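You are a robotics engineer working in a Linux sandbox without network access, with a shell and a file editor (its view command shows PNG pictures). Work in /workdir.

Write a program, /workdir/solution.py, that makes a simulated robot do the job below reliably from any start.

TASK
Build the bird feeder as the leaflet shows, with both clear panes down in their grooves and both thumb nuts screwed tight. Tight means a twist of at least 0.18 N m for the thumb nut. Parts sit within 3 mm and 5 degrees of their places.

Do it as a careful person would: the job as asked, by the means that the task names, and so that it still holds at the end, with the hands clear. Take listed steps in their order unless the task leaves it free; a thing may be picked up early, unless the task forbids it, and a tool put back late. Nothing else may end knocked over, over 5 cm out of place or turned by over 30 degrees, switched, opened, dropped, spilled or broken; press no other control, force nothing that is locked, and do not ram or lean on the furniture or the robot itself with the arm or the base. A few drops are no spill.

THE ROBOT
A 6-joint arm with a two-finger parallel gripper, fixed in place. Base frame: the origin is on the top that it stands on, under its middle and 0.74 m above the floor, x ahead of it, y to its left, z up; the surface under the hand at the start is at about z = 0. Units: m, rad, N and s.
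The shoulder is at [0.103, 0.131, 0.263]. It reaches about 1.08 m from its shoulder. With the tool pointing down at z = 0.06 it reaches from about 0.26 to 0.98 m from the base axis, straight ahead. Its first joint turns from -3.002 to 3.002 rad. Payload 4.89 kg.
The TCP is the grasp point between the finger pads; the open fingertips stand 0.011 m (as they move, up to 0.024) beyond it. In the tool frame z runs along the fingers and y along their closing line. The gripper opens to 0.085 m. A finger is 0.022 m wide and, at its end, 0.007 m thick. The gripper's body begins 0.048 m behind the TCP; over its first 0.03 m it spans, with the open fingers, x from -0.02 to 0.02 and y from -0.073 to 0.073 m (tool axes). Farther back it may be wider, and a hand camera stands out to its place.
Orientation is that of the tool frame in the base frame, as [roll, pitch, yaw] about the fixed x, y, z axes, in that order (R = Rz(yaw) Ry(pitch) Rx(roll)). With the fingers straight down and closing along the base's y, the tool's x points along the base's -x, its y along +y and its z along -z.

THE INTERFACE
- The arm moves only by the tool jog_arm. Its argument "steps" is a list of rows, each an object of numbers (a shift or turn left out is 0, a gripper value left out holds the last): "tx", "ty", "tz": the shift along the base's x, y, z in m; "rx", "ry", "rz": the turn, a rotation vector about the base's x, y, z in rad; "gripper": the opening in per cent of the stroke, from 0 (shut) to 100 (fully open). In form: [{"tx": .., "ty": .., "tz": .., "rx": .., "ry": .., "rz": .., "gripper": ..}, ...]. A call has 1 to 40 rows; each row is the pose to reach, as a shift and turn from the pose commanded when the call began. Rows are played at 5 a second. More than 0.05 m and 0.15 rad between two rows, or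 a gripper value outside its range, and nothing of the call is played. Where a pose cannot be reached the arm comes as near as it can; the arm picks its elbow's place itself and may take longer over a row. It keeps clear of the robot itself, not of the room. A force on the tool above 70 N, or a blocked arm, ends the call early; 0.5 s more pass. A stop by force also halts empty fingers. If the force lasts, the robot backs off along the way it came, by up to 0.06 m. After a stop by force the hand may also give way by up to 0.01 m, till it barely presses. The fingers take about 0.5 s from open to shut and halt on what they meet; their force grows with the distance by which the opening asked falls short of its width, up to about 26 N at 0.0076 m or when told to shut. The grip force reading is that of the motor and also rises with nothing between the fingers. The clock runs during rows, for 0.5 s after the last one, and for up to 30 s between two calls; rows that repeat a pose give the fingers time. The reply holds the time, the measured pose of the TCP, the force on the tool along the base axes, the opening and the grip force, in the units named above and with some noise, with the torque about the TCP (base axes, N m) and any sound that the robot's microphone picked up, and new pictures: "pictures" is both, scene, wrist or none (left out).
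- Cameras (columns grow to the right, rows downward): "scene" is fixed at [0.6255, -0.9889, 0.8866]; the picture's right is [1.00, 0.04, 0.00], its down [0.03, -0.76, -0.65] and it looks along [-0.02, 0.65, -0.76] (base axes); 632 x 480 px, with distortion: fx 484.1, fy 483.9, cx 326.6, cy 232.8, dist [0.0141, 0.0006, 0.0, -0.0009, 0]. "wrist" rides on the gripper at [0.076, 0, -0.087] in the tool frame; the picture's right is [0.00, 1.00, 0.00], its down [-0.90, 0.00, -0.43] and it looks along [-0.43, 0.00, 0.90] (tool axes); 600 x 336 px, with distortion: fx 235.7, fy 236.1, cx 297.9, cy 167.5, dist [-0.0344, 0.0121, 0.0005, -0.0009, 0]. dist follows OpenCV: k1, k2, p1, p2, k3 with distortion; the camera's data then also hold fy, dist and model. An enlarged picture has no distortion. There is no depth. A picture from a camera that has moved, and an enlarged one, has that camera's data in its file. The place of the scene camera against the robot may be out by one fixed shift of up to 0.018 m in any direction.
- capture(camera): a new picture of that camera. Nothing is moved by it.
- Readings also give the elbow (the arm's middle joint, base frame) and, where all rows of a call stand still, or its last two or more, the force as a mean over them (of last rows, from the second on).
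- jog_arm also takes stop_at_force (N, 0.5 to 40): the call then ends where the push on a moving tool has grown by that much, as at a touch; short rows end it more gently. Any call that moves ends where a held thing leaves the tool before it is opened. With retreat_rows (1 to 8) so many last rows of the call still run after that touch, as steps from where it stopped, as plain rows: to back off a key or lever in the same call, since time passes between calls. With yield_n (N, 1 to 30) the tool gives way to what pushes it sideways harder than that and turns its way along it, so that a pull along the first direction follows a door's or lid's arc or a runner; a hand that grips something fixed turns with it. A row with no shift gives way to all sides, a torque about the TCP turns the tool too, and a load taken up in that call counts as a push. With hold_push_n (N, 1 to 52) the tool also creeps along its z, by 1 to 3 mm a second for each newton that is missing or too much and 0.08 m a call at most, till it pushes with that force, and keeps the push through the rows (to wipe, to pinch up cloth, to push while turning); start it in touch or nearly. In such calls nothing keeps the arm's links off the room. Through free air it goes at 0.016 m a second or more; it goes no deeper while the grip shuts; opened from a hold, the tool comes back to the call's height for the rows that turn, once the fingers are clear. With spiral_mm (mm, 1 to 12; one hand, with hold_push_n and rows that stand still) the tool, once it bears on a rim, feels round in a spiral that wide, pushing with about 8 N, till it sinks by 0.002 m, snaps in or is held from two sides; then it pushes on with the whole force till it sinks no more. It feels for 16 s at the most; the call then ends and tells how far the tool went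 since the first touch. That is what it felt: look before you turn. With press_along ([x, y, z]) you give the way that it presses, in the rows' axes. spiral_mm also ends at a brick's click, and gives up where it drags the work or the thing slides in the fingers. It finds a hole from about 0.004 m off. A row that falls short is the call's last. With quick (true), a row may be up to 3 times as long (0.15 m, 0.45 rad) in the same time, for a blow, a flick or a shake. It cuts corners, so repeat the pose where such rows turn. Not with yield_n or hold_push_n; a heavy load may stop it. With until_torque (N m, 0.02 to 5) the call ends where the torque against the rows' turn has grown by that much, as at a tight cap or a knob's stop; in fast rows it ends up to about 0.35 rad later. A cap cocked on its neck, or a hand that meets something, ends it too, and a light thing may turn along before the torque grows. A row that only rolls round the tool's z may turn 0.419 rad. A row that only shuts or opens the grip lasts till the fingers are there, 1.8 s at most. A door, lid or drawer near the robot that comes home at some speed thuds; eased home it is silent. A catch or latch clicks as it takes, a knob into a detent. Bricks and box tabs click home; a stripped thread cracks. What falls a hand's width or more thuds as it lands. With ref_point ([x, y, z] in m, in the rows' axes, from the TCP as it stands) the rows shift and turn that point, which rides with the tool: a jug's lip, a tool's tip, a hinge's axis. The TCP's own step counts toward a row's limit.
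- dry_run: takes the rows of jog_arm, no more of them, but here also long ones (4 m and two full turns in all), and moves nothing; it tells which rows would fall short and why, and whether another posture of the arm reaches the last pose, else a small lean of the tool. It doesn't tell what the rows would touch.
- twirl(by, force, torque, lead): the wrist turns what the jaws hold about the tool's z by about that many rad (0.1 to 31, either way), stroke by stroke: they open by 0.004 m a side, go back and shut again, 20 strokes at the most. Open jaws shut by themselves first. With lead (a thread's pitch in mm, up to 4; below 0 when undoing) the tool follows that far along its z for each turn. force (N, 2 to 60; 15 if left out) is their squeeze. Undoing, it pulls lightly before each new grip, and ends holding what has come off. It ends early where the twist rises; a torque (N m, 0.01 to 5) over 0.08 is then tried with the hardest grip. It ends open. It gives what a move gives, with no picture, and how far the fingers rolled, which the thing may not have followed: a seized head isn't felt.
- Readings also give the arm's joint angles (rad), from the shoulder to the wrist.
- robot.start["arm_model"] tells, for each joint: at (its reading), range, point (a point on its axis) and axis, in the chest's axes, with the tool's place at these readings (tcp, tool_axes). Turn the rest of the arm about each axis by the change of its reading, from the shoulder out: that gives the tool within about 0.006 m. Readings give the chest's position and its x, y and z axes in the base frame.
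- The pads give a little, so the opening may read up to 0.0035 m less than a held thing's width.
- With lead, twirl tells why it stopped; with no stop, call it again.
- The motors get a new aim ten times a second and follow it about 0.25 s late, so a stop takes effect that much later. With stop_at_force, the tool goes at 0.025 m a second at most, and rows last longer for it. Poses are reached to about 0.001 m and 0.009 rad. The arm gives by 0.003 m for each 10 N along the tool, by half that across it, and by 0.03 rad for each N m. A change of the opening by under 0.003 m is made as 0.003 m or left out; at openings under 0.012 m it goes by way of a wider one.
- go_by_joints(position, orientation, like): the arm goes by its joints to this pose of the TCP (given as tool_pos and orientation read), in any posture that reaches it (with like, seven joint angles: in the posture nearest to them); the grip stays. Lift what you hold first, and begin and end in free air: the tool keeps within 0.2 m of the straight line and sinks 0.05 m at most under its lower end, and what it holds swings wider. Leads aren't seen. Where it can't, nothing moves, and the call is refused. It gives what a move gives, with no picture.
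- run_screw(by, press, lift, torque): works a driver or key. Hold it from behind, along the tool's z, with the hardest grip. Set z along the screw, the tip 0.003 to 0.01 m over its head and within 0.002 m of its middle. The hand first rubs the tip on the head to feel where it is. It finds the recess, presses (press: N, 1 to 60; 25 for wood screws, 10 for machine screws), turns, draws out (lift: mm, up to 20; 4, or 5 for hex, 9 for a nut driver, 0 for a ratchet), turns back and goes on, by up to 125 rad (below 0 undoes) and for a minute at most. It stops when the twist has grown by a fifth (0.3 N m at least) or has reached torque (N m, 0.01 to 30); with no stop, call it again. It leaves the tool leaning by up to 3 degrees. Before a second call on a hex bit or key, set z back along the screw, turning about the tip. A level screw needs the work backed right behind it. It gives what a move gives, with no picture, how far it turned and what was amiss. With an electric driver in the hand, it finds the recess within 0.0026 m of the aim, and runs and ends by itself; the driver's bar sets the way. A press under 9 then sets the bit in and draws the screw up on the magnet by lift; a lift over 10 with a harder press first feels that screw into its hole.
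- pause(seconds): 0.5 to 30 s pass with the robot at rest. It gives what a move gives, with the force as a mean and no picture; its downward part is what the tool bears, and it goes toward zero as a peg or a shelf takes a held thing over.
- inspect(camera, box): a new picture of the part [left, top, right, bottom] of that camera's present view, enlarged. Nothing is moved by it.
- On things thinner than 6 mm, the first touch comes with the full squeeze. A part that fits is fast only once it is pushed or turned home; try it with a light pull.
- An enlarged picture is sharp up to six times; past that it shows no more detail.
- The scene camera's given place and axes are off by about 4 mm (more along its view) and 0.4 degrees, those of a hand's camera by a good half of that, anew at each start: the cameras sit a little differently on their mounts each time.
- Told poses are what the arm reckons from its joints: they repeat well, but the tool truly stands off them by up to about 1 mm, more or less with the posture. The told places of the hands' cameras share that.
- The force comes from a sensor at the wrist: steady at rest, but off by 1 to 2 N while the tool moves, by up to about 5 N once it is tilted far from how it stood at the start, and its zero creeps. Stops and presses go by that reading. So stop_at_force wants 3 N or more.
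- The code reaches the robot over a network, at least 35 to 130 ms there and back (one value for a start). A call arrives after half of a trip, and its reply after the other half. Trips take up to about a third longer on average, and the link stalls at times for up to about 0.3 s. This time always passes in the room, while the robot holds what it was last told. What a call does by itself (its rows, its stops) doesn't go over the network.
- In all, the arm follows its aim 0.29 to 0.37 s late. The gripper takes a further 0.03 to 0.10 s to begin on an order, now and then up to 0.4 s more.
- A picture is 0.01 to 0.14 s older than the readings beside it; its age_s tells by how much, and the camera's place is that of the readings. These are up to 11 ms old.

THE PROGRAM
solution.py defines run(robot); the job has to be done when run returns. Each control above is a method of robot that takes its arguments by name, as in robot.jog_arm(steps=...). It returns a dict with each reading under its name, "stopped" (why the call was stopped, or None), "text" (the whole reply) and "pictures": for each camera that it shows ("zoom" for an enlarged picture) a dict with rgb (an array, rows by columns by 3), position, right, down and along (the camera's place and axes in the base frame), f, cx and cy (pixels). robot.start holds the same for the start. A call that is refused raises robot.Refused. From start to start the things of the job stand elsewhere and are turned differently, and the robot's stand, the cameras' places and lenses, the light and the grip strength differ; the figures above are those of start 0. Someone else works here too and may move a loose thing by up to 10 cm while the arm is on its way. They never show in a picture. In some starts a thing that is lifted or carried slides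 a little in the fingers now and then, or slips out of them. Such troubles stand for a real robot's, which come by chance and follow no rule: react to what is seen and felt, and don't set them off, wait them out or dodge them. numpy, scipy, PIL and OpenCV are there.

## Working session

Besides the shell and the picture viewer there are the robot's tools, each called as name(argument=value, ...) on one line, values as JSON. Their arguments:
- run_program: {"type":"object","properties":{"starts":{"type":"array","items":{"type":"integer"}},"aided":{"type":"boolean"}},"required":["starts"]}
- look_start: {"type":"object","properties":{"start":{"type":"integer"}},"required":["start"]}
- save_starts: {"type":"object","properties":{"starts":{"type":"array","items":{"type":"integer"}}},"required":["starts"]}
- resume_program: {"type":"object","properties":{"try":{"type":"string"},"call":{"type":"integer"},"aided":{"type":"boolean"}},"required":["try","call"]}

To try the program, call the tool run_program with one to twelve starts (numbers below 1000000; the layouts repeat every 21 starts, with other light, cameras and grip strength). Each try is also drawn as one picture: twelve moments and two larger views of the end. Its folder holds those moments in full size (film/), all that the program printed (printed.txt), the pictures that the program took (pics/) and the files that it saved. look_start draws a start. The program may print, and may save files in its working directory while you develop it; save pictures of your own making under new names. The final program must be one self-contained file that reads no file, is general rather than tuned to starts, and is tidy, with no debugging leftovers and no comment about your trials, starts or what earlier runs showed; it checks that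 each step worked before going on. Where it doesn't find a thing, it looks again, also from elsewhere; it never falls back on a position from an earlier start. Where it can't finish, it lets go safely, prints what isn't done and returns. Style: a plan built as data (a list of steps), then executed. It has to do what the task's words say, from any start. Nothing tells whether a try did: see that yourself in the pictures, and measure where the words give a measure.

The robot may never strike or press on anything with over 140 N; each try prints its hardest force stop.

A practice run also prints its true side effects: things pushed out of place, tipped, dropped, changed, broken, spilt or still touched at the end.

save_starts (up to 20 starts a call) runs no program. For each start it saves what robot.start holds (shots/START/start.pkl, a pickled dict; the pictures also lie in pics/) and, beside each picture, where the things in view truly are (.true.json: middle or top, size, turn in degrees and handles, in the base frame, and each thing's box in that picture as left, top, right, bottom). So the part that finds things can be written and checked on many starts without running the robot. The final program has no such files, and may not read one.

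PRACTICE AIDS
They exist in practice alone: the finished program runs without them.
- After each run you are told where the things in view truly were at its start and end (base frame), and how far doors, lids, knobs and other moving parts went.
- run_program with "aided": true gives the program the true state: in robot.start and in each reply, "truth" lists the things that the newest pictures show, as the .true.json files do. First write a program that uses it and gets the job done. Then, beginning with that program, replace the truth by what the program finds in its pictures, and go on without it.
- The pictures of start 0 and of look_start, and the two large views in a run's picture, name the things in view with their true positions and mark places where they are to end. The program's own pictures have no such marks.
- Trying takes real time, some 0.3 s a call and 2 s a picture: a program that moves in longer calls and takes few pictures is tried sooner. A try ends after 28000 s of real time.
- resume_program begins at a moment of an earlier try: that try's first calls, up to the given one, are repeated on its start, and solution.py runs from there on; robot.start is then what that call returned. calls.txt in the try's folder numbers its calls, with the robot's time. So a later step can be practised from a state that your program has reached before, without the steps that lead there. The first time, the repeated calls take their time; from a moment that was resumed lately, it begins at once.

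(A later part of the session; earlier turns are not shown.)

```bash
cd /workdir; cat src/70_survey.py
```

```text
# ---------------------------------------------------------------- getting to know the table

KIT = ((ROOF, 1), (STAND, 1), (PEG_BLOCK, 1), (PERCH_RACK, 1), (DISH, 2), (ROLL, 2), (WEDGE, 1), (NUT, 2), (WASHER, 2))
# Where the hand looks from, in the feeder floor's frame: x, y, the way it faces, and whether the floor is enlarged.
LOOKOUTS = ((0, -0.09, 90, True), (-0.2, -0.2, 90, False), (0.22, -0.2, 90, False), (-0.07, 0, 0, True),
            (0.2, 0.03, -90, False), (0, 0.06, -90, True), (-0.24, 0, -90, False))
MORE_LOOKOUTS = ((0.3, -0.15, 0), (0.3, 0.1, -30), (0, -0.22, -45), (-0.25, -0.15, -135), (-0.25, 0.12, 135))
HIGH, ALOFT = 0.3, 0.21
FIXED = np.zeros(6)
LYING_FLAT = leeway(10, 10, 0.1, 0.02, 0.02, 3)
AS_SEEN = leeway(3, 3, 0.5, 0.1, 0.1, 2)
IN_HOLDER = leeway(4, 1, 0.3, 1.5, 0.8, 1)


class Scout:
    """Gets the hand about, and keeps the bench true to what the cameras show."""

    def __init__(self, robot):
        self.arm, self.bench = Arm(robot), Bench()
        self.hold = 0.0         # the opening at which the fingers shut on what they hold
        self.tried = []         # where the hand has been in vain, and the drags that have been made

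    @property
    def floor(self):
        return self.bench.all(FLOOR)[0]

    @property
    def held(self):
        return next(iter(self.bench.load(self.arm)), None)

    def untried(self, T):
        return all(distance > 10 * MM or angle > 25 * DEG for distance, angle in (apart(T, U) for U in self.tried))

    def mind_grip(self):
        """Notices when the part has left the fingers, and takes it off the bench until it is found again."""
        part, arm = self.held, self.arm
        if part and (abs(arm.gap - self.hold) > min(4.5 * MM, self.hold / 2) or "left the tool" in (arm.stopped or "")):
            self.bench.lose(part)
            arm.grip(max(arm.gap, self.hold) + 9 * MM)
            raise Trouble(f"the {part.kind.name} left the fingers")

    def touch(self, *poses, **how):
        """Moves, and returns whether the hand got there unstopped."""
        arrived = self.arm.move(*poses, **how)
        self.mind_grip()
        return arrived

    def go(self, *poses, **how):
        if not self.touch(*poses, **how):
            raise Trouble(f"the arm stopped: {self.arm.stopped}")

    def route(self, goal, opening=0.0, lowest=ALOFT):
        part, gap = self.held, max(self.arm.gap, opening)
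        found = routes(self.bench, self.arm.aim, goal, gap, *((part, part.local) if part else (None, None, lowest)))
        return next(filter(self.arm.reaches, found), None)

    def travel(self, goal, opening=None, path=None):
        """Takes the hand to the goal, and back from what it meets. The empty hand comes down gently."""
        path = path or self.route(goal, opening or 0.0)
        if not path:
            raise Trouble("no clear way for the arm")
        wary = not self.held and path[-1][2, 3] < min(ALOFT, path[-2][2, 3] - 2 * MM)
        arrived = self.touch(*path[1:len(path) - int(wary)], opening=opening, step=17 * MM if self.held else 45 * MM)
        if not arrived or wary and not self.touch(path[-1], step=5 * MM, stop_at_force=10):
            why, passed = self.arm.stopped, max(1, np.argmin([apart(T, self.arm.T)[0] for T in path]))
            self.tried.append(goal)
            self.touch(*path[:passed][:-4:-1], step=17 * MM)
            raise Trouble(f"the arm didn't get through: {why}")

    def stand(self, poses, lowest=ALOFT):
        """Brings the open hand to the first of the poses that it can get to."""
        for T in filter(self.untried, map(within_reach, poses)):
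            path = self.bench.hand_room(T, STROKE) > 20 * MM and self.route(T, STROKE, lowest)
            if path:
                self.travel(T, STROKE, path)
                return True
        return False

    def look_from(self, position, facing):
        """A wrist view from about that place, or None if the hand can't get there."""
        if self.stand((hand(position, facing + turn * DEG) for turn in (0, 20, -20, 45, -45)), HIGH):
            return self.arm.look()
        return None

    def look_at(self, place, radius, lean=0.0, sides=(0, 120, -120)):
        """Wide and enlarged views of what is round a place, from several sides."""
        views, camera = [], self.arm.mounts["wrist"].told
        for side in sides:
            facings = math.atan2(*(place - PIVOT)[1::-1]) + (side + np.array([0, 25, -25, 45, -45])) * DEG
            poses = [shifted(H, place - apply(H @ camera, (0, 0, distance)))
                     for distance in (0.33, 0.42) for H in (hand((0, 0, 0), facing, lean) for facing in facings)]
            if self.stand(sorted(poses, key=lambda T: not Posture(T))):
                views += self.arm.look_twice(place + np.array([heading(k * math.pi / 4) for k in range(8)]) * radius)
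        return views

    # The first look round

    def find_floor(self):
        """The feeder floor's rough pose, its x pointing away from the robot."""
        here = Posture(self.arm.T).swing
        for swing in (None, 0.7, -0.5, 0, 1.4, -1.2):
            if swing is not None:
                self.look_from(PIVOT * [1, 1, 0] + heading(here + swing) * 0.5 + UP * HIGH, here + swing + 0.3)
            for camera in ("scene", "wrist"):
                view = self.arm.look(camera)
                fits = search(FLOOR.shape, 2, [view], PEDESTAL.shape.solids, view.on_level(view.size / 2, 0)[0], 0.6)
                if fits and fits[0].match > 0.45 and fits[0].colour > 0.8:
                    T = fits[0].T
                    return T if T[:3, 0] @ (T[:3, 3] - PIVOT) > 0 else T @ flat(yaw=math.pi)
        raise Trouble("the feeder floor is nowhere to be seen")

    def settle_wrist_camera(self, F, views, close):
        """Fits the wrist camera's seat so that the feeder floor shows in one place from all sides. Returns that."""
        mount, yaws = self.arm.mounts["wrist"], yaw_of(F) + np.arange(-2, 3) * DEG
        mount.twist = np.zeros(6)
        shown = [match_near(FLOOR.shape, yaws, [view], NO_SOLIDS, F[:3, 3], 16 * MM).T - F for view in close]
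        effects = np.vstack([np.hstack([np.eye(2), -view.told[:2, :3]]) for view in close])
        shifts = np.linalg.lstsq(effects, np.concatenate([T[:2, 3] for T in shown]), rcond=0.05)[0]
        F, mount.twist[:3] = shifted(F, (*shifts[:2], 0)), shifts[2:]
        for reach in (6 * MM, 4 * MM, 2 * MM):
            F = levelled(fit(FLOOR.shape, F, views + close, LYING_FLAT, reach, mount=mount,
                             play=leeway(3, 3, 3, 0.3, 0.3, 0.3)).T)
        return F

    def look_round(self, F):
        """Looks over the table from all sides of the feeder floor. Returns the views, or None if they disagree."""
        views, close = [], []
        for x, y, facing, enlarge in LOOKOUTS:
            view = self.look_from(apply(F, (x, y, HIGH)), yaw_of(F) + facing * DEG)
            if view and enlarge:
                if not close:
                    fits = search(FLOOR.shape, 2, [view], NO_SOLIDS, F[:3, 3], 0.15)
                    F = FLOOR.nearest(fits[0].T, F) if fits else F
                close.append(self.arm.look_closer(apply(F, FLOOR.shape.skin), view))
            views += [view] if view else []
        F = self.settle_wrist_camera(F, views, close) if close else F
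        if len(close) < 2 or min(fit(FLOOR.shape, F, [view], AS_SEEN / 10, 1 * MM).match for view in close) < 0.6:
            return None
        self.bench.add(FLOOR, F)
        return views

    def find_leaflet(self, views, overviews):
        """The leaflet stands along a long side of the feeder floor. The overviews tell its columns apart."""
        F, shape, others, fits = self.floor.T, LEAFLET.shape, self.bench.solids(), []
        for side, x in product((0, math.pi), (0, 0.16, -0.16)):
            near = match_near(shape, yaw_of(F) + side + np.arange(-30, 31, 5) * DEG, views, others,
                              apply(F @ flat(yaw=side), (x, 0.19, 0)), 0.11)
            for T in (near.T @ flat(column * 82 * MM) for column in (0, 1, -1)):
                far = fit(shape, T, overviews, AS_SEEN, 6 * MM, others)
                score = 0.2 * near.match + (far.match if far.count > 200 else near.match)
                fits += [Fit(T, score, far.count)] * self.bench.vacant(shape, T)
        best = max(fits, key=lambda found: found.match, default=None)
        if best and best.match > 0.42:
            self.bench.add(LEAFLET, best.T)

    def take_stock(self, views):
        """Adds what the views show of the kit, and returns whether that is all of it."""
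        for kind, count in KIT:
            if len(self.bench.all(kind)) < count:
                shape, others = filled(kind), self.bench.solids()
                for found in search(shape, kind.turns, views, others, self.floor.place, 0.68, 3 + 3 * count):
                    wanted = len(self.bench.all(kind)) < count and self.bench.vacant(shape, found.T)
                    if wanted and sure(found) and found.count > 0.6 * len(shape.edges):
                        self.bench.add(kind, found.T)
        return all(len(self.bench.all(kind)) == count for kind, count in KIT)

    def look_farther(self):
        F = self.floor.T
        views = [self.look_from(apply(F, (x, y, HIGH)), yaw_of(F) + facing * DEG) for x, y, facing in MORE_LOOKOUTS]
        return [view for view in views if view]

    def settle_scene_camera(self, views):
        """Fits the scene camera's seat on all that the wrist camera has found, from the likeliest few starts."""
        mount, whole, seats = self.arm.mounts["scene"], Shape(), []
        for thing in self.bench.things[1:]:
            whole.add(thing.kind.shape, thing.T)
        mount.twist, shifts = np.zeros(6), square(30 * MM, 3 * MM)
        edges = likeness(FLOOR.shape, self.floor.T, views, self.bench.solids([self.floor]),
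                         -shifts.reshape(-1, 3) @ mount.told[:3, :3].T)[0].reshape(shifts.shape[:2])
        peaks = edges == ndimage.maximum_filter(edges, 3)
        for shift in shifts[peaks][np.argsort(-edges[peaks])[:2]]:
            mount.twist = np.concatenate([shift, np.zeros(3)])
            for reach in (10 * MM, 5 * MM):
                found = fit(whole, np.eye(4), views, FIXED, reach, PEDESTAL.shape.solids, mount=mount,
                            play=leeway(10, 10, 10, 0.5, 0.5, 0.5))
            seats.append((found.match, mount.twist))
        mount.twist = max(seats, key=lambda seat: seat[0])[1]

    def survey(self):
        self.go(within_reach(at_height(self.arm.aim, max(HIGH, self.arm.aim[2, 3]))))
        views = next(filter(None, (self.look_round(self.find_floor()) for _ in range(3))), None)
        if not views:
            raise Trouble("the views of the feeder floor don't agree")
        overviews = [self.arm.overview, self.arm.look("scene"), self.arm.look_closer(self.floor.skin)]
        self.settle_scene_camera(overviews)
        self.find_leaflet(views, overviews[:2])
        if not self.take_stock(views) or not self.bench.all(LEAFLET):
            views += self.look_farther()
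            if not self.bench.all(LEAFLET):
                self.find_leaflet(views, [self.arm.look("scene")])
            self.take_stock(views)
        self.bench.chart_table()
        self.settle_scene_camera(overviews)

    # Keeping track

    def refit(self, thing, views):
        """Fits the feeder floor or a holder anew, and returns its pose as it shows from here."""
        shape, others = thing.kind.shape, self.bench.solids([thing])
        found = fit(shape, thing.T, views, AS_SEEN, 4 * MM, others)
        if found.count > 60 and found.match < 0.6:
            things, whole = self.bench.group(thing)
            near = match_near(whole, yaw_of(thing.T) + np.arange(-10, 11, 2) * DEG, views[:1],
                              self.bench.solids(things), thing.T[:3, 3], 28 * MM)
            before = thing.T
            thing.put(near.T)
            again = fit(shape, near.T, views, AS_SEEN, 3 * MM, self.bench.solids([thing]))
            found = again if again.match > found.match + 0.15 and again.count > 60 else found
            thing.put(before)
        thing.put(levelled(found.T))
        return found.T

    def overlook(self, points, thing, T):
        """A list of the scene camera's enlarged view of the points, trued on a thing that shows at T."""
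        view = self.arm.look_closer(points)
        view.mount = copy.copy(view.mount)
        things, shape = self.bench.group(thing)
        found = fit(shape, T, [view], FIXED, 3 * MM, self.bench.solids(things), mount=view.mount,
                    play=leeway(0, 0, 0, 0.1, 0.1, 0.02))
        return [view] if found.match > 0.4 else []

    def strayed(self, views):
        """A thing that could be in the way and that the views no longer show in its place, or None."""
        for thing in self.bench.things[1:]:
            if not thing.carrier and thing.kind is not LEAFLET and thing.skin[:, 2].max() > 20 * MM:
                things, shape = self.bench.group(thing)
                others, paint = self.bench.solids(things), apply(thing.T, shape.paint[shape.colour])
                clear = [view for view in views if view.sees(paint, others).mean() > 0.7]
                if clear and likeness(shape, thing.T, clear, others, slack=3 * MM).sum() < 0.8:
                    return thing
        return None

    def sight(self, part):
        """Refits a part and its holder from here. Returns what turned out to be gone from its place, or None."""
        views, holder, T = self.arm.look_twice(part.skin), part.carrier, part.T
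        shape, others = part.kind.shape, self.bench.solids([part])
        if holder:
            things, whole = self.bench.group(holder)
            found = max((match_near(whole, [yaw_of(holder.T)], views[:1], self.bench.solids(things), holder.T[:3, 3],
                                    radius) for radius in (0, 12 * MM)), key=lambda found: found.score)
            if not sure(found):
                return holder
            holder.put(found.T)
            foot = flat(*part.place[:2], part.skin[:, 2].min(), yaw_of(holder.T))
            found = fit(shape, part.T, views, IN_HOLDER, 4 * MM, self.bench.solids([part]), foot)
        else:
            offsets = square(12 * MM, 2 * MM).reshape(-1, 3)
            shift = offsets[likeness(shape, T, views, others, offsets).sum(0).argmax()]
            found = fit(shape, shifted(T, shift), views, AS_SEEN, 4 * MM, others, pose(part.place + shift))
            found.colour = likeness(shape, found.T, views, others)[1, 0]
        if not (found.match > 0.35 if holder else sure(found)):
            return part
        part.put(found.T, holder)
        return self.strayed([views[0], self.arm.look("scene")])

    def find_holder(self, thing):
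        """Searches for a holder, or the feeder floor, that is no longer where it was."""
        things, shape = self.bench.group(thing)
        place, views = thing.T[:3, 3], []
        for side, radius in ((0, 0.14), (100, 0.14), (-100, 0.3), (180, 0.7)):
            views += self.look_at(place + UP * 0.06, 0.2, sides=(side,))
            for found in search(shape, thing.kind.turns, views[::2], self.bench.solids(things), place, radius):
                if sure(found) and self.bench.vacant(shape, found.T, things):
                    thing.put(found.T)
                    return
        raise Trouble(f"the {thing.kind.name} is nowhere to be seen")

    def nests(self, part):
        """For each place that would guide the part, the poses in which it might stick there."""
        kind, slots = part.kind, [holder.T @ T for holder, T in self.bench.vacancies(part)]
        places = [(T, 20 * MM) for T in slots]
        places += [(T @ flat(x * MM) @ rest, 2 * MM) for T in slots for rest in kind.rests[1:kind.propped]
                   for x in (-16, -8, 0, 8, 16)]
        places += [(self.floor.T @ step.seat, step.travel + step.thread * MM) for step in PLAN if step.kind is kind
                   and not any(step.holds(other, self.floor) for other in self.bench.all(kind))]
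        yaws = np.arange(0, 360, 4) * DEG if kind is GABLE else [0.0]
        return [np.array([shifted(T @ flat(yaw=yaw), UP * z) for yaw in yaws for z in np.arange(0, travel, 2 * MM)])
                for T, travel in places]

    def make_out(self, part, views, centre, radius):
        """The best fit of a part that lies anyhow around the centre."""
        tumble, others, shape = Tumble(part.kind, views, self.bench.things), self.bench.solids(), part.kind.shape

        def best_of(poses):
            fits = [fit(shape, T, views, ANYHOW, 4 * MM, others, pose(apply(T, shape.middle))) for T in poses]
            for found in fits:
                found.colour = likeness(shape, found.T, views, others)[1, 0]
                found.match *= not any(twin.shares_place(found.T) for twin in self.bench.all(part.kind))
            return max(fits, key=lambda found: found.score * (found.count > 40))

        nested = [poses[tumble.scores(poses, 2 * MM).argmax()] for poses in self.nests(part)]
        best = best_of(nested + tumble.candidates(centre, radius))
        for again in range(4):
            if best.match < 0.78:
                around = apply(best.T, shape.middle) if again % 2 else centre
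                best = best_of([best.T] + tumble.candidates(around, 0.05))
        return best_of(best.T @ part.kind.lookalikes)

    def find_part(self, part):
        """Searches for a part that has fallen or has been moved, first near where it was, then all over."""
        self.bench.lose(part)
        kind, centre, views, fits = part.kind, part.place * [1, 1, 0] + UP * 0.02, [], []
        for radius, lean, sides in ((0.14, 0, (0, 120, -120)), (0.3, 30, (180, 60, -60)), (0.7, 0, ())):
            views += self.look_at(centre, min(radius, 0.2), lean * DEG, sides) if sides else self.look_farther()
            found = self.make_out(part, views + [self.arm.look("scene")], centre, radius)
            place = apply(found.T, kind.shape.middle)
            if found.match > 0.3 and (math.dist(place, centre) > 0.09 or not plain(found)):
                close = self.look_at(place, kind.shape.radius + 0.03, lean * DEG, (30, 150, -90))
                found = self.make_out(part, close, place, 0.05) if close else found
            fits.append(found)
            if plain(found):
                break
        best = max(filter(sure, fits), key=lambda found: found.match, default=None)
        if not best:
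            raise Trouble(f"the {kind.name} is nowhere to be seen")
        self.bench.regain(part, best.T)

    def has_moved(self, thing):
        """Searches for a thing anew, and tells whether it really is elsewhere."""
        before = thing.T
        (self.find_part if thing.kind.pinches else self.find_holder)(thing)
        thing.put(thing.kind.nearest(thing.T, before), thing.carrier)
        distance, angle = apart(before, thing.T)
        return distance > 5 * MM or angle > 5 * DEG
```

```bash
cd /workdir; cat src/80_build.py
```

```text
# ---------------------------------------------------------------- building

IN_HAND = leeway(1.2, 0.5, 2, 0.5, 2, 0.5)
SEATED = leeway(2, 2, 2, 2, 2, 2)


def best_fit(fits, doubt=0.3):
    """The best of the fits. The first one is the likeliest, and those turned away from it are doubted."""
    return max(fits, key=lambda found: found.match + 0.06 * (found is fits[0])
               - doubt * min(apart(found.T, fits[0].T)[1] / (25 * DEG), 1))


class Builder(Scout):
    """Takes the parts and puts them in their places."""

    def __init__(self, robot):
        super().__init__(robot)
        self.parts = {}         # step: the part that has been chosen for it
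        self.done = set()       # the steps whose parts are in their places
        self.tight = set()      # the nuts that have been screwed tight

    # Taking a part

    def clear_of(self, part, T, grip, way, margin):
        """The tool at T drawn back along the way until the fingertips are above the part and what stands with it."""
        near = self.bench.group(part.carrier)[0] if part.carrier and part.carrier.kind.holds else [part]
        rise = max(thing.skin[:, 2].max() for thing in near) + margin - apply(T, fingertips(grip.width))[:, 2].min()
        return shifted(T, way * min(rise / way[2], 0.1))

    def over(self, part, transfer):
        return self.clear_of(part, transfer.take(part), transfer.grip, transfer.pick.way, 15 * MM)

    def lift(self, part, transfer):
        """The way from the grip to where the part can go straight up."""
        take = transfer.take(part)
        if transfer.pick.way is UP:
            return [take]
        return [shifted(T, UP * 3 * MM) for T in (take, self.over(part, transfer))]

    def choose(self, part, step):
        """The easiest transfer of a part to its place or else to where it is better to take, and the way to it."""
        for berth in chain([Berth(self.floor, step.settings, step.travel)], stages(self.bench, part)):
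            fresh = filter(lambda transfer: self.untried(self.over(part, transfer)), transfers(self.bench, part, berth))
            for transfer in islice(fresh, 6):
                path, lift = self.route(self.over(part, transfer), transfer.pick.opening), self.lift(part, transfer)
                carry = path and next(routes(self.bench, lift[-1], transfer.hover, transfer.grip.width, part,
                                             inverse(transfer.grip.tool)), None)
                if carry and self.arm.reaches([*thinned(path, 14), *lift, *thinned(carry, 23),
                                               shifted(transfer.hover, -UP * (berth.travel + HOVER))]):
                    return transfer, path
        return None

    def approach(self, part, path, opening):
        """Brings the hand over a part and returns whether all is still where it was."""
        before = part.T
        try:
            self.travel(path[-1], opening, path)
        except Trouble:
            self.has_moved(self.sight(part) or part)
            raise
        gone = self.sight(part)
        if gone:
            if self.has_moved(gone) or gone is part.carrier and self.has_moved(part):
                return False
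            self.travel(path[-1], opening)
        return apart(before, part.T)[0] < 5 * MM

    def pick(self, part, transfer):
        arm, grip, lift = self.arm, transfer.grip, self.lift(part, transfer)
        take, over = transfer.take(part), self.over(part, transfer)
        self.go(over)
        arm.move(take, step=4 * MM, stop_at_force=6)
        trouble = apart(arm.T, take)[0] > 2.5 * MM and f"the fingers met something on their way to the {part.kind.name}"
        if not trouble:
            arm.grip(0.0)
            if not -min(4.5 * MM, grip.width / 2) < arm.gap - grip.width < 2.5 * MM:
                trouble = f"the fingers shut to {arm.gap / MM:.0f} mm instead of on the {part.kind.name}"
                arm.grip(transfer.pick.opening)
        if trouble:
            self.go(over, step=10 * MM)
            self.bench.lose(part)
            self.tried.append(over)
            raise Trouble(trouble)
        local = inverse(arm.T) @ part.T @ transfer.turn
        aside = apply(local, np.multiply(grip.pinch.point, MM))[1]
        part.put(arm.T @ shifted(local, (0, -aside, 0)), arm)
        self.hold = arm.gap
        if len(lift) > 1:
            self.go(*lift, step=8 * MM)

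    def drag(self, part):
        """Slides a part with the fingertips to where it may be easier to take. Returns whether there was a way."""
        arm = self.arm
        for H, shift in islice(drags(self.bench, part, self.untried), 8):
            path = self.route(shifted(H, -H[:3, 2] * 0.07))
            if path and arm.reaches([*thinned(path, 30), H, shifted(H, shift)]):
                self.tried.append(toward(part.place, shift))
                if self.approach(part, path, 0.0):
                    self.go(shifted(H, UP * 8 * MM), step=10 * MM)
                    lowest = H if hollow(part) else shifted(H, -UP * 22 * MM)
                    bears = not self.touch(lowest, step=1.5 * MM, stop_at_force=4)
                    if bears:
                        self.go(shifted(arm.aim, -UP * 3.5 * MM))
                    if bears or hollow(part):
                        self.touch(shifted(arm.aim, shift), step=4 * MM, stop_at_force=15)
                    part.put(shifted(part.T, (arm.T - H)[:3, 3] * [1, 1, 0]))
                    self.go(shifted(arm.aim, UP * 0.05), step=12 * MM)
                return True
        return False

    # Setting it down

    def measure(self, transfer, touched=False):
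        """Fits the berth and the held part in the same views, and returns the tool pose that seats the part."""
        part, arm, berth, shape = self.held, self.arm, transfer.berth, self.held.kind.shape
        target = apply(berth.T @ transfer.seat, shape.skin)
        target[:, 2] = target[:, 2].min() + berth.travel
        points = np.vstack([target, part.skin])
        views = arm.look_twice(points)
        seen = self.refit(berth.carrier, views) if berth.carrier else np.eye(4)
        views += self.overlook(points, berth.carrier, seen) if berth.carrier else []
        pinch = pose(apply(part.T, np.multiply(transfer.grip.pinch.point, MM)), arm.T[:3, :3])
        others, local, fits = self.bench.solids([part]), inverse(pinch) @ part.T, []
        bite = tip_of(arm.gap) - apply(part.local, shape.skin)[:, 2].min()
        slides = (0, -5 * MM, *np.arange(5 * MM, min(bite + 2 * MM, 32 * MM), 5 * MM))
        for pitches, enough in (((0,), 0.85 + touched), ((4, -4, 9, -9), 0.75), ((15, -15, 22, -22, 30, -30), 0.7),
                                ((38, -38, 46, -46, 54, -54, 62, -62, 70, -70), 0)):
            for pitch, slide in product(pitches, slides):
                T = shifted(pinch @ pose(turn=rot((0, pitch * DEG, 0))) @ local, -UP * slide)
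                fits.append(fit(shape, T, views, IN_HAND, 3.5 * MM, others, pinch))
            best = best_fit(fits, 0.22 if touched else 0.32)
            if best.match > enough:
                break
        part.put(best.T, arm)
        goal = part.kind.nearest(seen @ transfer.seat, part.T) @ inverse(part.local)
        if best.match < 0.3 or self.bench.hand_room(goal, arm.gap, (part,)) < -1 * MM:
            raise Trouble(f"the {part.kind.name} sits askew in the fingers")
        return goal

    def lower(self, goal, travel, push):
        """Lowers the part toward its seat until it bears, slowest where it enters. Returns how far it is short."""
        arm, entry = self.arm, goal[2, 3] + travel
        path, bottom = [arm.aim], goal[2, 3] - (1.5 * MM if travel else 5 * MM)
        for height, step in ((entry + 4 * MM, 4), (entry - 5 * MM, 1.3), (goal[2, 3] + 5 * MM, 5), (bottom, 1.1)):
            if bottom <= height < path[-1][2, 3]:
                path += straight(path[-1], at_height(goal, height), step * MM)
        if not self.touch(*path, stop_at_force=push) and arm.T[2, 3] > goal[2, 3] + 2 * MM:
            # The hand gives way after a stop, so it feels its way down once more.
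            self.touch(at_height(goal, max(arm.T[2, 3] - 6 * MM, bottom)), step=0.6 * MM, stop_at_force=push)
        return arm.T[2, 3] - goal[2, 3]

    def dips_in(self, goal, travel):
        """Dips a long part into its guides and tells whether it is free; one end that catches would tip it over."""
        arm, entry = self.arm, goal[2, 3] + travel
        force, torque = arm.force, arm.torque
        free = self.touch(*straight(arm.aim, at_height(goal, entry + 3 * MM), 3 * MM),
                          *straight(at_height(goal, entry + 3 * MM), at_height(goal, entry - 4.5 * MM), 1 * MM),
                          stop_at_force=5)
        return free and arm.force[2] - force[2] < 2.5 and abs((arm.torque - torque) @ arm.T[:3, 1]) < 0.1

    def feel(self, entering):
        """Works a part loose that bears: round in a spiral at the entry, and with a wriggle farther down."""
        arm, about = self.arm, pose(self.held.place)
        if entering:
            arm.press(12, [arm.aim] * 2, spiral_mm=3)
        else:
            arm.press(10, [about @ flat(yaw=k * DEG) @ inverse(about) @ arm.aim
                           for k in (0, 0.7, 1.4, 2, 1.4, 0.7, 0, -0.7, -1.4, -2, -1.4, -0.7, 0, 0)])
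        self.mind_grip()

    def insert(self, transfer):
        """Lowers the held part into its berth, going by sight and then by feel."""
        arm, part, travel, aside = self.arm, self.held, transfer.berth.travel, np.zeros(3)
        long = travel and np.ptp(apply(transfer.seat, part.kind.shape.skin)[:, :2], axis=0).max() > 0.12
        for attempt in range(6):
            goal = shifted(self.measure(transfer), aside)
            self.touch(shifted(goal, UP * (travel + 10 * MM)), step=5 * MM, stop_at_force=8)
            for push in (6, 10, 14):
                wary = long and attempt < 3 and push == 6
                free = not wary or self.dips_in(goal, travel)
                if free and self.lower(goal, travel, push) < (2 if travel else 8) * MM:
                    return
                before, goal = part.skin, self.measure(transfer, touched=True)
                short, rise = arm.T[2, 3] - goal[2, 3], (part.skin - before)[:, 2]
                if long and np.ptp(rise) > 4 * MM:
                    aside = 0.5 * aside + unit((part.place - before[rise.argmax()]) * [1, 1, 0]) * MM
                    break
                if short < 2 * MM:
                    return
                if short > travel + (-8 if wary else 5) * MM:
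                    break
                self.feel(short > travel - 4 * MM)
                if arm.T[2, 3] - goal[2, 3] < 3.5 * MM:
                    return
                goal = at_height(arm.aim, goal[2, 3])
            self.go(at_height(arm.aim, max(goal[2, 3] + travel, arm.aim[2, 3]) + HOVER), step=10 * MM)
        raise Trouble(f"the {part.kind.name} doesn't go into its place")

    def let_go(self, part, transfer):
        arm, holder = self.arm, transfer.berth.carrier
        part.put(part.T, holder if holder and holder.kind.holds else None)
        arm.grip(transfer.put.opening)
        self.go(self.clear_of(part, arm.aim, transfer.grip, UP, 20 * MM), step=12 * MM)

    def free_hand(self):
        """Sets down what the hand holds, at a free place if it can get to one."""
        part, arm = self.held, self.arm
        grip = Grip(inverse(part.local), Pinch(apply(inverse(part.local), UP * 0.01) / MM, self.hold / MM, 2))
        for berth in stages(self.bench, part):
            seats = np.concatenate([seat @ turns_of(part.kind, seat) for seat in berth.seats])
            put = stance(self.bench, part.kind, grip, berth.T @ seats, (part,))
            transfer = put and Transfer(grip, np.eye(4), put, berth, seats[put.index], put)
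            path = put and self.route(transfer.hover)
            if path:
                self.travel(transfer.hover, path=path)
                self.lower(shifted(transfer.hover, -UP * (berth.travel + HOVER)), berth.travel, 6)
                break
        else:
            self.touch(at_height(arm.aim, 0.0), step=5 * MM, stop_at_force=6)
        self.bench.lose(part)
        arm.grip(arm.gap + 12 * MM)

    # Nuts

    def twirl(self, part):
        """Runs the nut between the fingers down until it is tight."""
        arm = self.arm
        part.put(part.T)
        for twist in TWISTS:
            arm.note(arm.call("twirl", by=25.0, force=30, torque=twist, lead=PITCH))
            if arm.stopped:
                if "torque" in arm.stopped:
                    self.tight.add(part)
                break

    def tighten(self, part):
        """Takes a nut that stands on its rod from straight above, and screws it down."""
        arm, grip = self.arm, min(grips(NUT), key=lambda grip: grip.cost + grip.tool[2, 2])
        frames = pose(part.place - NUT.shape.middle) @ NUT.likes
        best = stance(self.bench, NUT, grip, frames, (part,))
        if not best:
            raise Trouble("the hand can't stand over the thumb nut")
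        take = frames[best.index] @ grip.tool
        self.travel(shifted(take, UP * 30 * MM), best.opening)
        arm.move(take, step=4 * MM, stop_at_force=6)
        self.twirl(part)
        self.go(shifted(arm.aim, UP * 35 * MM), step=12 * MM)

    # Checking

    def judge(self, part, step, views, seen):
        """Fits a part at and above its place on the floor that shows at `seen`. Returns that and its rival's match."""
        shape, others = part.kind.shape, self.bench.solids([part])
        seat = part.kind.nearest(seen @ step.seat, part.T)
        fits = [fit(shape, T, views, SEATED, 3.5 * MM, others, pose(apply(T, shape.middle)))
                for T in (shifted(seat, UP * rise * MM) for rise in (0, 6, 12))]
        best = best_fit(fits)
        best.colour = likeness(shape, best.T, views, others)[1, 0]
        part.put(self.floor.T @ inverse(seen) @ best.T, part.carrier)
        return best, max([found.match for found in fits if apart(found.T, best.T)[0] > 3 * MM], default=0)

    def shows_from_all_sides(self, part, step):
        views = self.look_at(part.place, part.kind.shape.radius + 0.04, 20 * DEG, (60, 180, -60))
        return sure(self.judge(part, step, views, self.refit(self.floor, views))[0])

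    def check(self, part, step):
        """Fits a part that has been let go of at its place, and looks from other sides where that leaves a doubt."""
        views = self.arm.look_twice(part.skin)
        seen = self.refit(self.floor, views)
        best, rival = self.judge(part, step, views + self.overlook(part.skin, self.floor, seen), seen)
        evident = best.match > max(0.7, rival + 0.1) and step.holds(part, self.floor, step.thread * MM)
        if not evident and not self.shows_from_all_sides(part, step):
            self.bench.lose(part)
        else:
            self.review(views)

    def review(self, views):
        """Takes back the steps whose parts no longer show in their places."""
        parts = {step: self.parts[step] for step in PLAN if step in self.done}
        fits = [fit(part.kind.shape, part.T, views, SEATED / 2, 3 * MM, self.bench.solids([part]), pose(part.place))
                for part in parts.values()]
        for (step, part), found in zip(parts.items(), fits):
            if found.count > 60 and found.match < 0.5:
                if not (self.shows_from_all_sides(part, step) and step.holds(part, self.floor)):
                    self.done.remove(step)
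                    self.bench.lose(part)

    def audit(self):
        """Looks the feeder over from two sides."""
        views = self.look_at(self.floor.place, 0.16, sides=(70, -110))
        self.refit(self.floor, views)
        self.review(views)

    # The steps

    def bring(self, part, step, transfer, path):
        """Takes a part and puts it in its place, or down where it is better to take."""
        if self.approach(part, path, transfer.pick.opening):
            self.pick(part, transfer)
            self.travel(transfer.hover)
            self.insert(transfer)
            arrived = transfer.berth.carrier is self.floor
            if arrived and step.thread and tilt_of(self.arm.T) > 177 * DEG:
                self.twirl(part)
            self.let_go(part, transfer)
            if arrived:
                self.check(part, step)

    def advance(self, step, part):
        """Does the next thing that a part needs on its way to its place."""
        if self.held:
            self.free_hand()
        elif part not in self.bench.things:
            self.find_part(part)
            self.audit()
        elif step.thread and step.holds(part, self.floor, step.thread * MM):
            self.tighten(part)
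            self.check(part, step)
        elif choice := self.choose(part, step):
            self.bring(part, step, *choice)
        elif part.carrier or not self.drag(part):
            self.bench.lose(part)
            self.tried.clear()
            raise Trouble(f"no grip reaches the {part.kind.name}")

    def fetch(self, kind):
        """The nearest part of a kind that no step has yet."""
        if all(part in self.parts.values() for part in self.bench.all(kind)):
            self.take_stock(self.look_at(self.floor.place, 0.3) + self.look_farther())
        free = [part for part in self.bench.all(kind) + self.bench.lost if part.kind is kind
                and part not in self.parts.values()]
        return min(free, key=lambda part: math.dist(part.place, self.floor.place), default=Thing(kind, self.floor.T))

    def do(self, step):
        """Takes a step one move farther, and marks it as done when its part is in place."""
        part = self.parts[step] = self.parts.get(step) or self.fetch(step.kind)
        if not self.seated(step, part):
            self.advance(step, part)
        if self.seated(step, part):
            part.put(part.kind.nearest(self.floor.T @ step.seat, part.T), self.floor)
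            self.done.add(step)
            if len(self.done) == len(PLAN):
                self.audit()

    def seated(self, step, part):
        return (part in self.bench.things and not part.carrier and step.holds(part, self.floor)
                and (part in self.tight or not step.thread))

    def build(self):
        """Works on the first step that isn't done until none is left, or one has used up its tries."""
        self.survey()
        tries = dict.fromkeys(PLAN, 30)
        while step := next((step for step in PLAN if step not in self.done), None):
            if tries[step] <= 0:
                raise Trouble(f"the {step.kind.name} can't be put in its place")
            tries[step] -= 1
            try:
                self.do(step)
            except Trouble as trouble:
                print(f"Trouble with the {step.kind.name}: {trouble}")
                tries[step] -= 1

    def withdraw(self):
        """Leaves the hand empty and well above everything."""
        if self.held:
            self.free_hand()
        self.go(within_reach(at_height(self.arm.aim, max(HIGH, self.arm.aim[2, 3]))), step=20 * MM)


def run(robot):
    builder = Builder(robot)
    for job in (builder.build, builder.withdraw):
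        try:
            job()
        except Exception as trouble:    # whatever it is, the hand still lets go safely
            print("Stopped:", trouble)
    left = [step.kind.name for step in PLAN if step not in builder.done]
    print("Not done: " + ", ".join(left) if left else "The bird feeder is built.")
```

```bash
cd /workdir; cat src/50_bench.py; cat dev/lib.py; cat dev/top.py; cat dev/t45.py dev/t27.py
```

```text
# ---------------------------------------------------------------- what stands where

@dataclass(eq=False)
class Thing:
    kind: Kind
    local: np.ndarray           # its pose on its carrier
    carrier: "Thing" = None     # the holder or the feeder floor that it moves with; None on the table

    @property
    def T(self):
        return self.carrier.T @ self.local if self.carrier else self.local

    @property
    def place(self):
        return apply(self.T, self.kind.shape.middle)

    @property
    def skin(self):
        return apply(self.T, self.kind.shape.skin)

    @property
    def solids(self):
        return self.kind.shape.solids_at(self.T)

    def shares_place(self, T):
        """Whether another of its kind at T would take up much of the same room."""
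        return np.mean(distances(apply(T, self.kind.shape.skin), self.solids) < 2.5 * MM) > 0.4

    def put(self, T, carrier=None):
        self.local, self.carrier = inverse(carrier.T) @ T if carrier else T, carrier


def turns_of(kind, T):
    """The kind's like turns; those of a round part at T start where its y is level."""
    return kind.likes if kind.turns else flat(yaw=math.atan2(T[2, 1], T[2, 0])) @ kind.likes


def filled(kind):
    """The shape of a kind together with what it holds."""
    shape = Shape((kind.holds[0][0] if kind.holds else kind).shape.colour).add(kind.shape, np.eye(4))
    for part, T in kind.holds:
        shape.add(part.shape, T)
    return shape


class Bench:
    """All that has been found on the table."""

    def __init__(self):
        self.pedestal = Thing(PEDESTAL, np.eye(4))
        self.things = [self.pedestal]
        self.lost = []          # parts that are not where they were last seen
        self.table = None       # outward normal and offset of each side of the stretch that is known to be table
        self.walls = []         # those of its sides along which a wall may stand

    def add(self, kind, T):
        thing = Thing(kind, T)
        self.things += [thing] + [Thing(part, local, thing) for part, local in kind.holds]
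        return thing

    def lose(self, part):
        part.put(part.T)
        self.things = self.but([part])
        self.lost += [part] * (part not in self.lost)

    def regain(self, part, T):
        """Puts a lost part back: in a holder's free place, squarely on the table, or just as it was seen."""
        kind, middle = part.kind, pose(apply(T, part.kind.shape.middle))
        nests = [holder for holder, U in self.vacancies(part)
                 if math.dist(apply(holder.T @ U, kind.shape.middle), middle[:3, 3]) < 8 * MM]
        could_lean = self.room(apply(T, kind.shape.skin)) < 4 * MM
        most_tilt, most_rise = (max(5 * DEG, 3 * MM / kind.shape.radius), 2 * MM) if could_lean else (26 * DEG, 5 * MM)
        for rest, like in product(kind.rests, turns_of(kind, T)):
            up = (T @ like)[:3, :3] @ rest[2, :3]
            tilt = math.acos(min(max(up[2], -1), 1))
            U = middle @ pose(turn=rot(unit(np.cross(up, UP)) * tilt)) @ inverse(middle) @ T @ like
            if tilt < most_tilt and abs(U[2, 3] - rest[2, 3]) < most_rise:
                T = at_height(U, rest[2, 3])
                break
        part.put(T, next(iter(nests), None))
        self.lost.remove(part)
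        self.things.append(part)

    def all(self, kind):
        return [thing for thing in self.things if thing.kind is kind]

    def load(self, carrier):
        return [thing for thing in self.things if thing.carrier is carrier]

    def but(self, without):
        return [thing for thing in self.things if thing not in without]

    def solids(self, without=()):
        return np.concatenate([thing.solids for thing in self.but(without)])

    def group(self, thing):
        """A thing on the table together with what it carries, and their joint shape."""
        things = [thing] + self.load(thing)
        shape = Shape((things[-1] if thing.kind.holds else thing).kind.shape.colour)
        for member in things:
            shape.add(member.kind.shape, inverse(thing.T) @ member.T)
        if shape.colour == "glass":
            shape.colour = thing.kind.shape.colour
        return things, shape

    def vacancies(self, part):
        """The holders and their places for such a part that no other part takes up."""
        return [(holder, T) for holder in self.things for kind, T in holder.kind.holds if kind is part.kind
                and all(math.dist(apply(holder.T @ T, kind.shape.middle)[:2], other.place[:2]) > 15 * MM
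                        for other in self.load(holder) if other is not part)]

    def chart_table(self):
        """The table is a rectangle under all things. The leaflet stands about square to it, its back to the wall."""
        yaws = [yaw_of(leaflet.T) + (side + doubt) * DEG
                for leaflet in self.all(LEAFLET) for side in (90, 180, 270, 0) for doubt in (-9, 0, 9)]
        normals = np.array([heading(yaw) for yaw in yaws or np.arange(36) * 10 * DEG])
        points = np.vstack([thing.skin for thing in self.things[1:]])
        self.table = np.column_stack([normals, np.max(points @ normals.T, 0)])
        self.walls = self.table[:3] + [0, 0, 0, 20 * MM] if yaws else []

    def inland(self, points):
        """How far the points are within the stretch that is known to be table."""
        return np.min(self.table[:, 3] - points @ self.table[:, :3].T, -1)

    def vacant(self, shape, T, without=()):
        """Whether the shape at T keeps off the places of the things on the table, and isn't behind the leaflet."""
        if any(apply(inverse(leaflet.T), T[:3, 3])[1] > 0.15 for leaflet in self.all(LEAFLET)):
            return False
        own = shape.footprint(T)
        others = [t.kind.shape.footprint(t.T) for t in self.things[1:] if not t.carrier and t not in without]
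        return all(cv2.intersectConvexConvex(own, other)[0] < 0.2 * min(map(cv2.contourArea, (own, other)))
                   for other in others)

    def room(self, points, radii=0.0, without=(), far=0.03):
        """How far balls around the points keep from the walls and from everything on the table, up to `far`."""
        radii = np.broadcast_to(radii, len(points))
        far = min([far] + [wall[3] - np.max(points @ wall[:3] + radii) for wall in self.walls])
        low, high = points.min(0) - radii.max(), points.max(0) + radii.max()
        for thing in self.but(without):
            shape, T = thing.kind.shape, thing.T
            middle = apply(T, shape.middle)
            if math.dist(middle, np.clip(middle, low, high)) < shape.radius + far:
                local = (points - T[:3, 3]) @ T[:3, :3]
                outside = np.maximum(shape.bounds[0] - local, local - shape.bounds[1]).max(1)
                near = outside - radii < far
                if near.any():
                    gaps = np.maximum(distances(local[near], shape.solids), outside[near])
                    far = min(far, np.min(gaps - radii[near]))
        return far

    def hand_room(self, T, gap, without=()):
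        """The room around hand and arm; the fingertips may come closer to what lies under them."""
        stance = Posture(T)
        if not stance:
            return -1.0
        skin = hand_shape(round(gap / MM)).skin
        points = apply(T, skin) + np.outer(skin[:, 2] > 5 * MM, UP) * 5 * MM
        room = self.room(points, 0.0, without, min(points[:, 2].min(), 0.03))
        if room <= 0:
            return room
        centres, radii = stance.balls()
        return self.room(centres, radii, (self.pedestal, *without), min(room, np.min(centres[:, 2] - radii)))
import sys, pickle, glob, json, time, os
sys.path.insert(0,'/workdir/dev')
from mont import mont

for _f in sorted(glob.glob('/workdir/src/*.py')):
    exec(compile(open(_f).read(),_f,'exec'))
np.set_printoptions(precision=2,suppress=True,linewidth=170)
def overlay(view, items, k=2, others=(), label=None, gamma=0.7):
    im=cv2.resize(view.rgb[:,:,::-1],None,fx=k,fy=k,interpolation=cv2.INTER_CUBIC)
    im=(255*(im/255.)**gamma).astype(np.uint8)
    for shape,T in items:
        P,_=outline(shape.edges,T,view.eye); s=view.sees(P,np.concatenate([shape.solids_at(T),np.reshape(others,(-1,FACES,4))]))
        for u,v in view.project(P[s])[0]:
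            cv2.circle(im,(int(((u+.5)*k-.5)*8),int(((v+.5)*k-.5)*8)),8 if k>1.2 else 4,(255,255,0),-1,cv2.LINE_AA,3)
    if label: cv2.putText(im,label,(5,18),0,0.55,(0,255,255),1)
    return im
def shapefit(build, par, T, views, freedom, mount=None, reaches=(3,3,2,2,1.5,1,1,.8,.6,.6), others=(), sig=2.0, fixed=()):
    par=dict(par); names=[n for n in par if n not in fixed]
    for reach in reaches:
        reach*=MM; S=build(**par); Ss=[build(**{**par,n:par[n]+1e-5}) for n in names]; rows=[]
        for v in views:
            P,D=outline(S.edges,T,v.eye); s=v.sees(P,np.concatenate([S.solids_at(T),np.reshape(others,(-1,FACES,4))]))
            if not s.any(): continue
            o,w,m,sc=v.edge_offsets(P[s],D[s],reach)
            mv=[sg*p@F[:3,:3] for sg,F in ((1,T),(-1,v.camera)) for p in (m,np.cross(P[s]-F[:3,3],m))]
            sh=[np.sum((outline(x.edges,T,v.eye)[0][s]-P[s])*m,1)/1e-5 if len(x.edges)==len(P) else 0*o for x in Ss]
            rows.append(np.column_stack([o,w,0.08*MM+0.4/sc,*mv,*sh]))
        R=np.vstack(rows); sp=np.maximum(np.concatenate([freedom,[3*MM]*3+[.3*DEG]*3 if mount else np.zeros(6),[sig]*len(names)]),1e-9)
        o,w,nz,J=R[:,0],R[:,1],R[:,2],R[:,3:]*sp; c=np.zeros(len(sp))
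        for _ in range(5):
            t=w/(1+((o-J@c)/(nz+reach/4))**2)**2/(3*nz)**2
            c=np.linalg.solve(J.T*t@J+np.eye(len(sp)),J.T@(t*o))
        res=o-J@c; c*=sp; T=twisted(T,c[:6])
        if mount: mount.twist=mount.twist+c[6:12]
        for n,d in zip(names,c[12:]): par[n]+=d
    inl=(abs(res)<2.5*nz)&(w>.08)
    print({k:round(float(v),2) for k,v in par.items()},'pos',T[:3,3]*1000,'yaw %.2f'%(yaw_of(T)/DEG),'tilt %.2f match %.3f rms %.3f'%(tilt_of(T)/DEG,inl.mean(),res[inl].std()*1000))
    return par,T
def mounts_of(log):
    w=[l for l in log if l['cam']=='wrist'][0]; c=[l for l in log if l['cam']=='scene'][0]
    return {'wrist':Mount(inverse(w['T'])@told_place(w['pic'])),'scene':Mount(told_place(c['pic']))}
def view_of(l, mounts):
    sc=hand_shape(round(l['gap']*1000)).solids_at(l['T'])
    return View(l['pic'],mounts['wrist'],l['T'],sc[:5]) if l['cam']=='wrist' else View(l['pic'],mounts['scene'],np.eye(4),np.concatenate([sc,Posture(l['T']).solids()]))
def views_of(log, tags, mounts, zoom=None):
    return [view_of(l,mounts) for l in log if l['tag'].startswith(tags) and (zoom is None or l['zoom']==zoom)]
def true_floor(D):
    t=D['truth'][0] if isinstance(D['truth'],list) else D['truth']['things'][0]
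    return flat(*t['centre'][:2],0,t['yaw']*DEG)
def load_world(s):
    W=pickle.load(open(f'/workdir/dev/world{s}.pkl','rb')); B=Bench()
    K={k.name:k for k in (FLOOR,LEAFLET,ROOF,STAND,PEG_BLOCK,PERCH_RACK,DISH,ROLL,WEDGE,NUT,WASHER)}
    for n,T in W['things']:
        if n in K: B.add(K[n],T)
    return B
KINDS = {k.name: k for k in list(globals().values()) if isinstance(k, Kind)}
class Run:
    """a run's log.pkl: R.view(i), R.bench(i), R.show(i, names)"""
    def __init__(self, name):
        self.D=pickle.load(open(f'/workdir/runs/{name}/log.pkl','rb')); self.log=self.D['log']; self.old=name<'018'
        self.mounts={k:Mount(t) for k,(t,w) in self.D['mounts'].items()}
        for k,(t,w) in self.D['mounts'].items(): self.mounts[k].twist=w
    def view(self,i):
        l=self.log[i]
        if 'rgb' not in l['pic']: l['pic']['rgb']=cv2.imdecode(l['pic']['png'],1)
        return view_of(l,self.mounts)
    def bench(self,i=None,world=None):
        w=world or (self.log[i]['world'] if i is not None else self.D['world']); B=Bench()
        arm=Thing(None,self.log[-1 if i is None else i]['T'])
        B.things=[Thing(KINDS[n],T@PERCH.rests[0] if n=='perch' and self.old else T) for n,T,c in w]; B.pedestal=B.things[0]; B.arm=arm
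        for t,(n,T,c) in zip(B.things,w): t.carrier=arm if c==-2 else None if c==-1 else B.things[c]
        B.chart_table()
        return B
    def show(self,i,names=None,k=1,at=None):
        B=self.bench(i if at is None else at)
        B.arm.local=self.log[i]['T']
        return overlay(self.view(i),[(t.kind.shape,t.T) for t in B.things[1:] if names is None or t.kind.name in names],k,B.solids(),'%d %s #%d'%(i,self.log[i]['tag'],self.log[i]['call']))
def sheet(ims,cols=2,out='/workdir/dev/o.png',w=None):
    w=w or ims[0].shape[1]; ims=[cv2.resize(i,(w,int(i.shape[0]*w/i.shape[1])),interpolation=cv2.INTER_AREA) for i in ims]
    h=max(i.shape[0] for i in ims); S=np.zeros((h*((len(ims)+cols-1)//cols),w*cols,3),np.uint8)
    for n,i in enumerate(ims): S[n//cols*h:n//cols*h+i.shape[0],n%cols*w:n%cols*w+w]=i
    cv2.imwrite(out,S)
def find(R,tag,name=None,zoom=None,cam=None):
    out=[]
    for i,l in enumerate(R.log):
        held=[n for n,T,c in l['world'] if c==-2]
        if l['tag']==tag and (name is None or name in held) and zoom in (None,l['zoom']) and cam in (None,l['cam']): out.append(i)
    return out
def at_call(R,call): return [i for i,l in enumerate(R.log) if l['call']==call][0]
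exec(open('/workdir/dev/top.py').read())
def top(B,extra=(),size=900,centre=None,span=1.5,hands=()):
    c=np.array(centre if centre is not None else B.all(FLOOR)[0].place[:2]); im=np.full((size,size,3),255,np.uint8)
    px=lambda P:np.rint(np.column_stack([(P[:,0]-c[0])/span+.5,.5-(P[:,1]-c[1])/span])*size).astype(np.int32)
    if B.table is not None:
        G=square(1.3,.01).reshape(-1,3); cv2.polylines(im,[cv2.convexHull(px(G[B.inland(G)>0]))],True,(200,200,200))
    for t in list(B.things)+list(extra):
        cv2.polylines(im,[cv2.convexHull(px(t.skin))],True,(0,0,255) if t in extra else (0,0,0)); cv2.putText(im,t.kind.name[-6:],tuple(map(int,px(t.place[None])[0])),0,.35,(255,0,0))
    for T in hands: cv2.polylines(im,[cv2.convexHull(px(apply(T,hand_shape(50).skin)))],True,(0,160,0))
    cv2.circle(im,tuple(map(int,px(PIVOT[None])[0])),4,(0,0,255),-1)
    return im
def state(R,key):
    S=R.D['states'][key]; B=Bench(); th=[Thing(KINDS[n],T) for n,T,c in S['world']]; arm=Thing(None,S['aim'])
    for t,(n,T,c) in zip(th,S['world']): t.carrier=arm if c==-2 else None if c==-1 else th[c]
    n=len(th)-S['lost']; B.things,B.lost,B.pedestal=th[:n],th[n:],th[0]; B.chart_table()
    if 'walls' in S: B.table,B.walls=S['table'],S['walls']
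    return B,S
def world_bench(s):
    w=pickle.load(open('/workdir/dev/worlds.pkl','rb'))[s]; B=Bench(); th=[Thing(KINDS[n],T) for n,T,c in w]
    for t,(n,T,c) in zip(th,w): t.carrier=None if c<0 else th[c]
    B.things,B.pedestal=th,th[0]; B.chart_table(); return B
def scatter(B,thing,rng,clear=10*MM):
    things,shape=B.group(thing); T0=thing.T
    for _ in range(200):
        T=shifted(T0,heading(rng.uniform(0,7))*rng.uniform(.05,.1))@flat(yaw=rng.uniform(-.2,.2))
        if B.room(apply(T,shape.skin),0.0,things)>clear and B.inland(T[:3,3])>-.04 and B.vacant(shape,T,things): thing.put(T); return True
    return False
exec(open('/workdir/dev/lib.py').read())
R=Run('044_start1025'); ims=[]
def crop(i,T,shape,half=.03,size=300):
    v=R.view(i); c=apply(T,shape.middle); p=v.project(c[None])[0][0]; r=int(half*v.focal[0]/math.dist(c,v.eye))
    k=size/(2*r); im=overlay(v,[],k); x,y=int((p[0]-r)*k),int((p[1]-r)*k)
    im=cv2.copyMakeBorder(im,size,size,size,size,0)[y+size:y+2*size,x+size:x+2*size].copy(); cv2.putText(im,str(i),(5,18),0,.5,(0,255,255)); return im
T=flat(.516,.7645)
ims=[crop(173,flat(.555,.743),NUT.shape)]+[crop(i,T,NUT.shape) for i in (176,178,180,187)]+[crop(i,flat(.3066,.5924,.155),NUT.shape) for i in (193,196,198)]
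sheet(ims,4)
"""t27.py radius seeds eps... : make_out on stored episodes"""
exec(open('/workdir/dev/lib.py').read())
class A: pass
def episode(p):
    E=pickle.load(open(p,'rb')); R=Run.__new__(Run); R.log=E['log']; R.old=False; R.D={}
    R.mounts={k:Mount(t) for k,(t,w) in E['mounts'].items()}
    for k,(t,w) in E['mounts'].items(): R.mounts[k].twist=w
    S=Scout.__new__(Scout); S.bench=R.bench(0); V=[R.view(i) for i in range(len(R.log))]
    return E,S,V
_init=Tumble.__init__
SEED=[0]
def init(self,*a): _init(self,*a); self.random=np.random.default_rng(SEED[0])
Tumble.__init__=init
if __name__=='__main__':
  for e in sys.argv[3:]:
    E,S,V=episode('/workdir/dev/eps/%s.pkl'%e.replace('_','_start',1) if '/' not in e else e); K=KINDS[E['kind']]; out=[]; t=time.time()
    for r in sys.argv[1].split(','):
      for SEED[0] in range(int(sys.argv[2])):
        f=S.make_out(Thing(K,np.eye(4)),V,E['centre'],float(r)); d=math.dist(apply(f.T,K.shape.middle),E['truth']['centre'])*1000
        out.append('%s%.2f/%.0f'%('' if d<6 else '*',f.match,d))
      out.append('|')
    print(os.path.basename(e),E['kind'],' '.join(out),'%.0fs'%(time.time()-t),flush=True)
```

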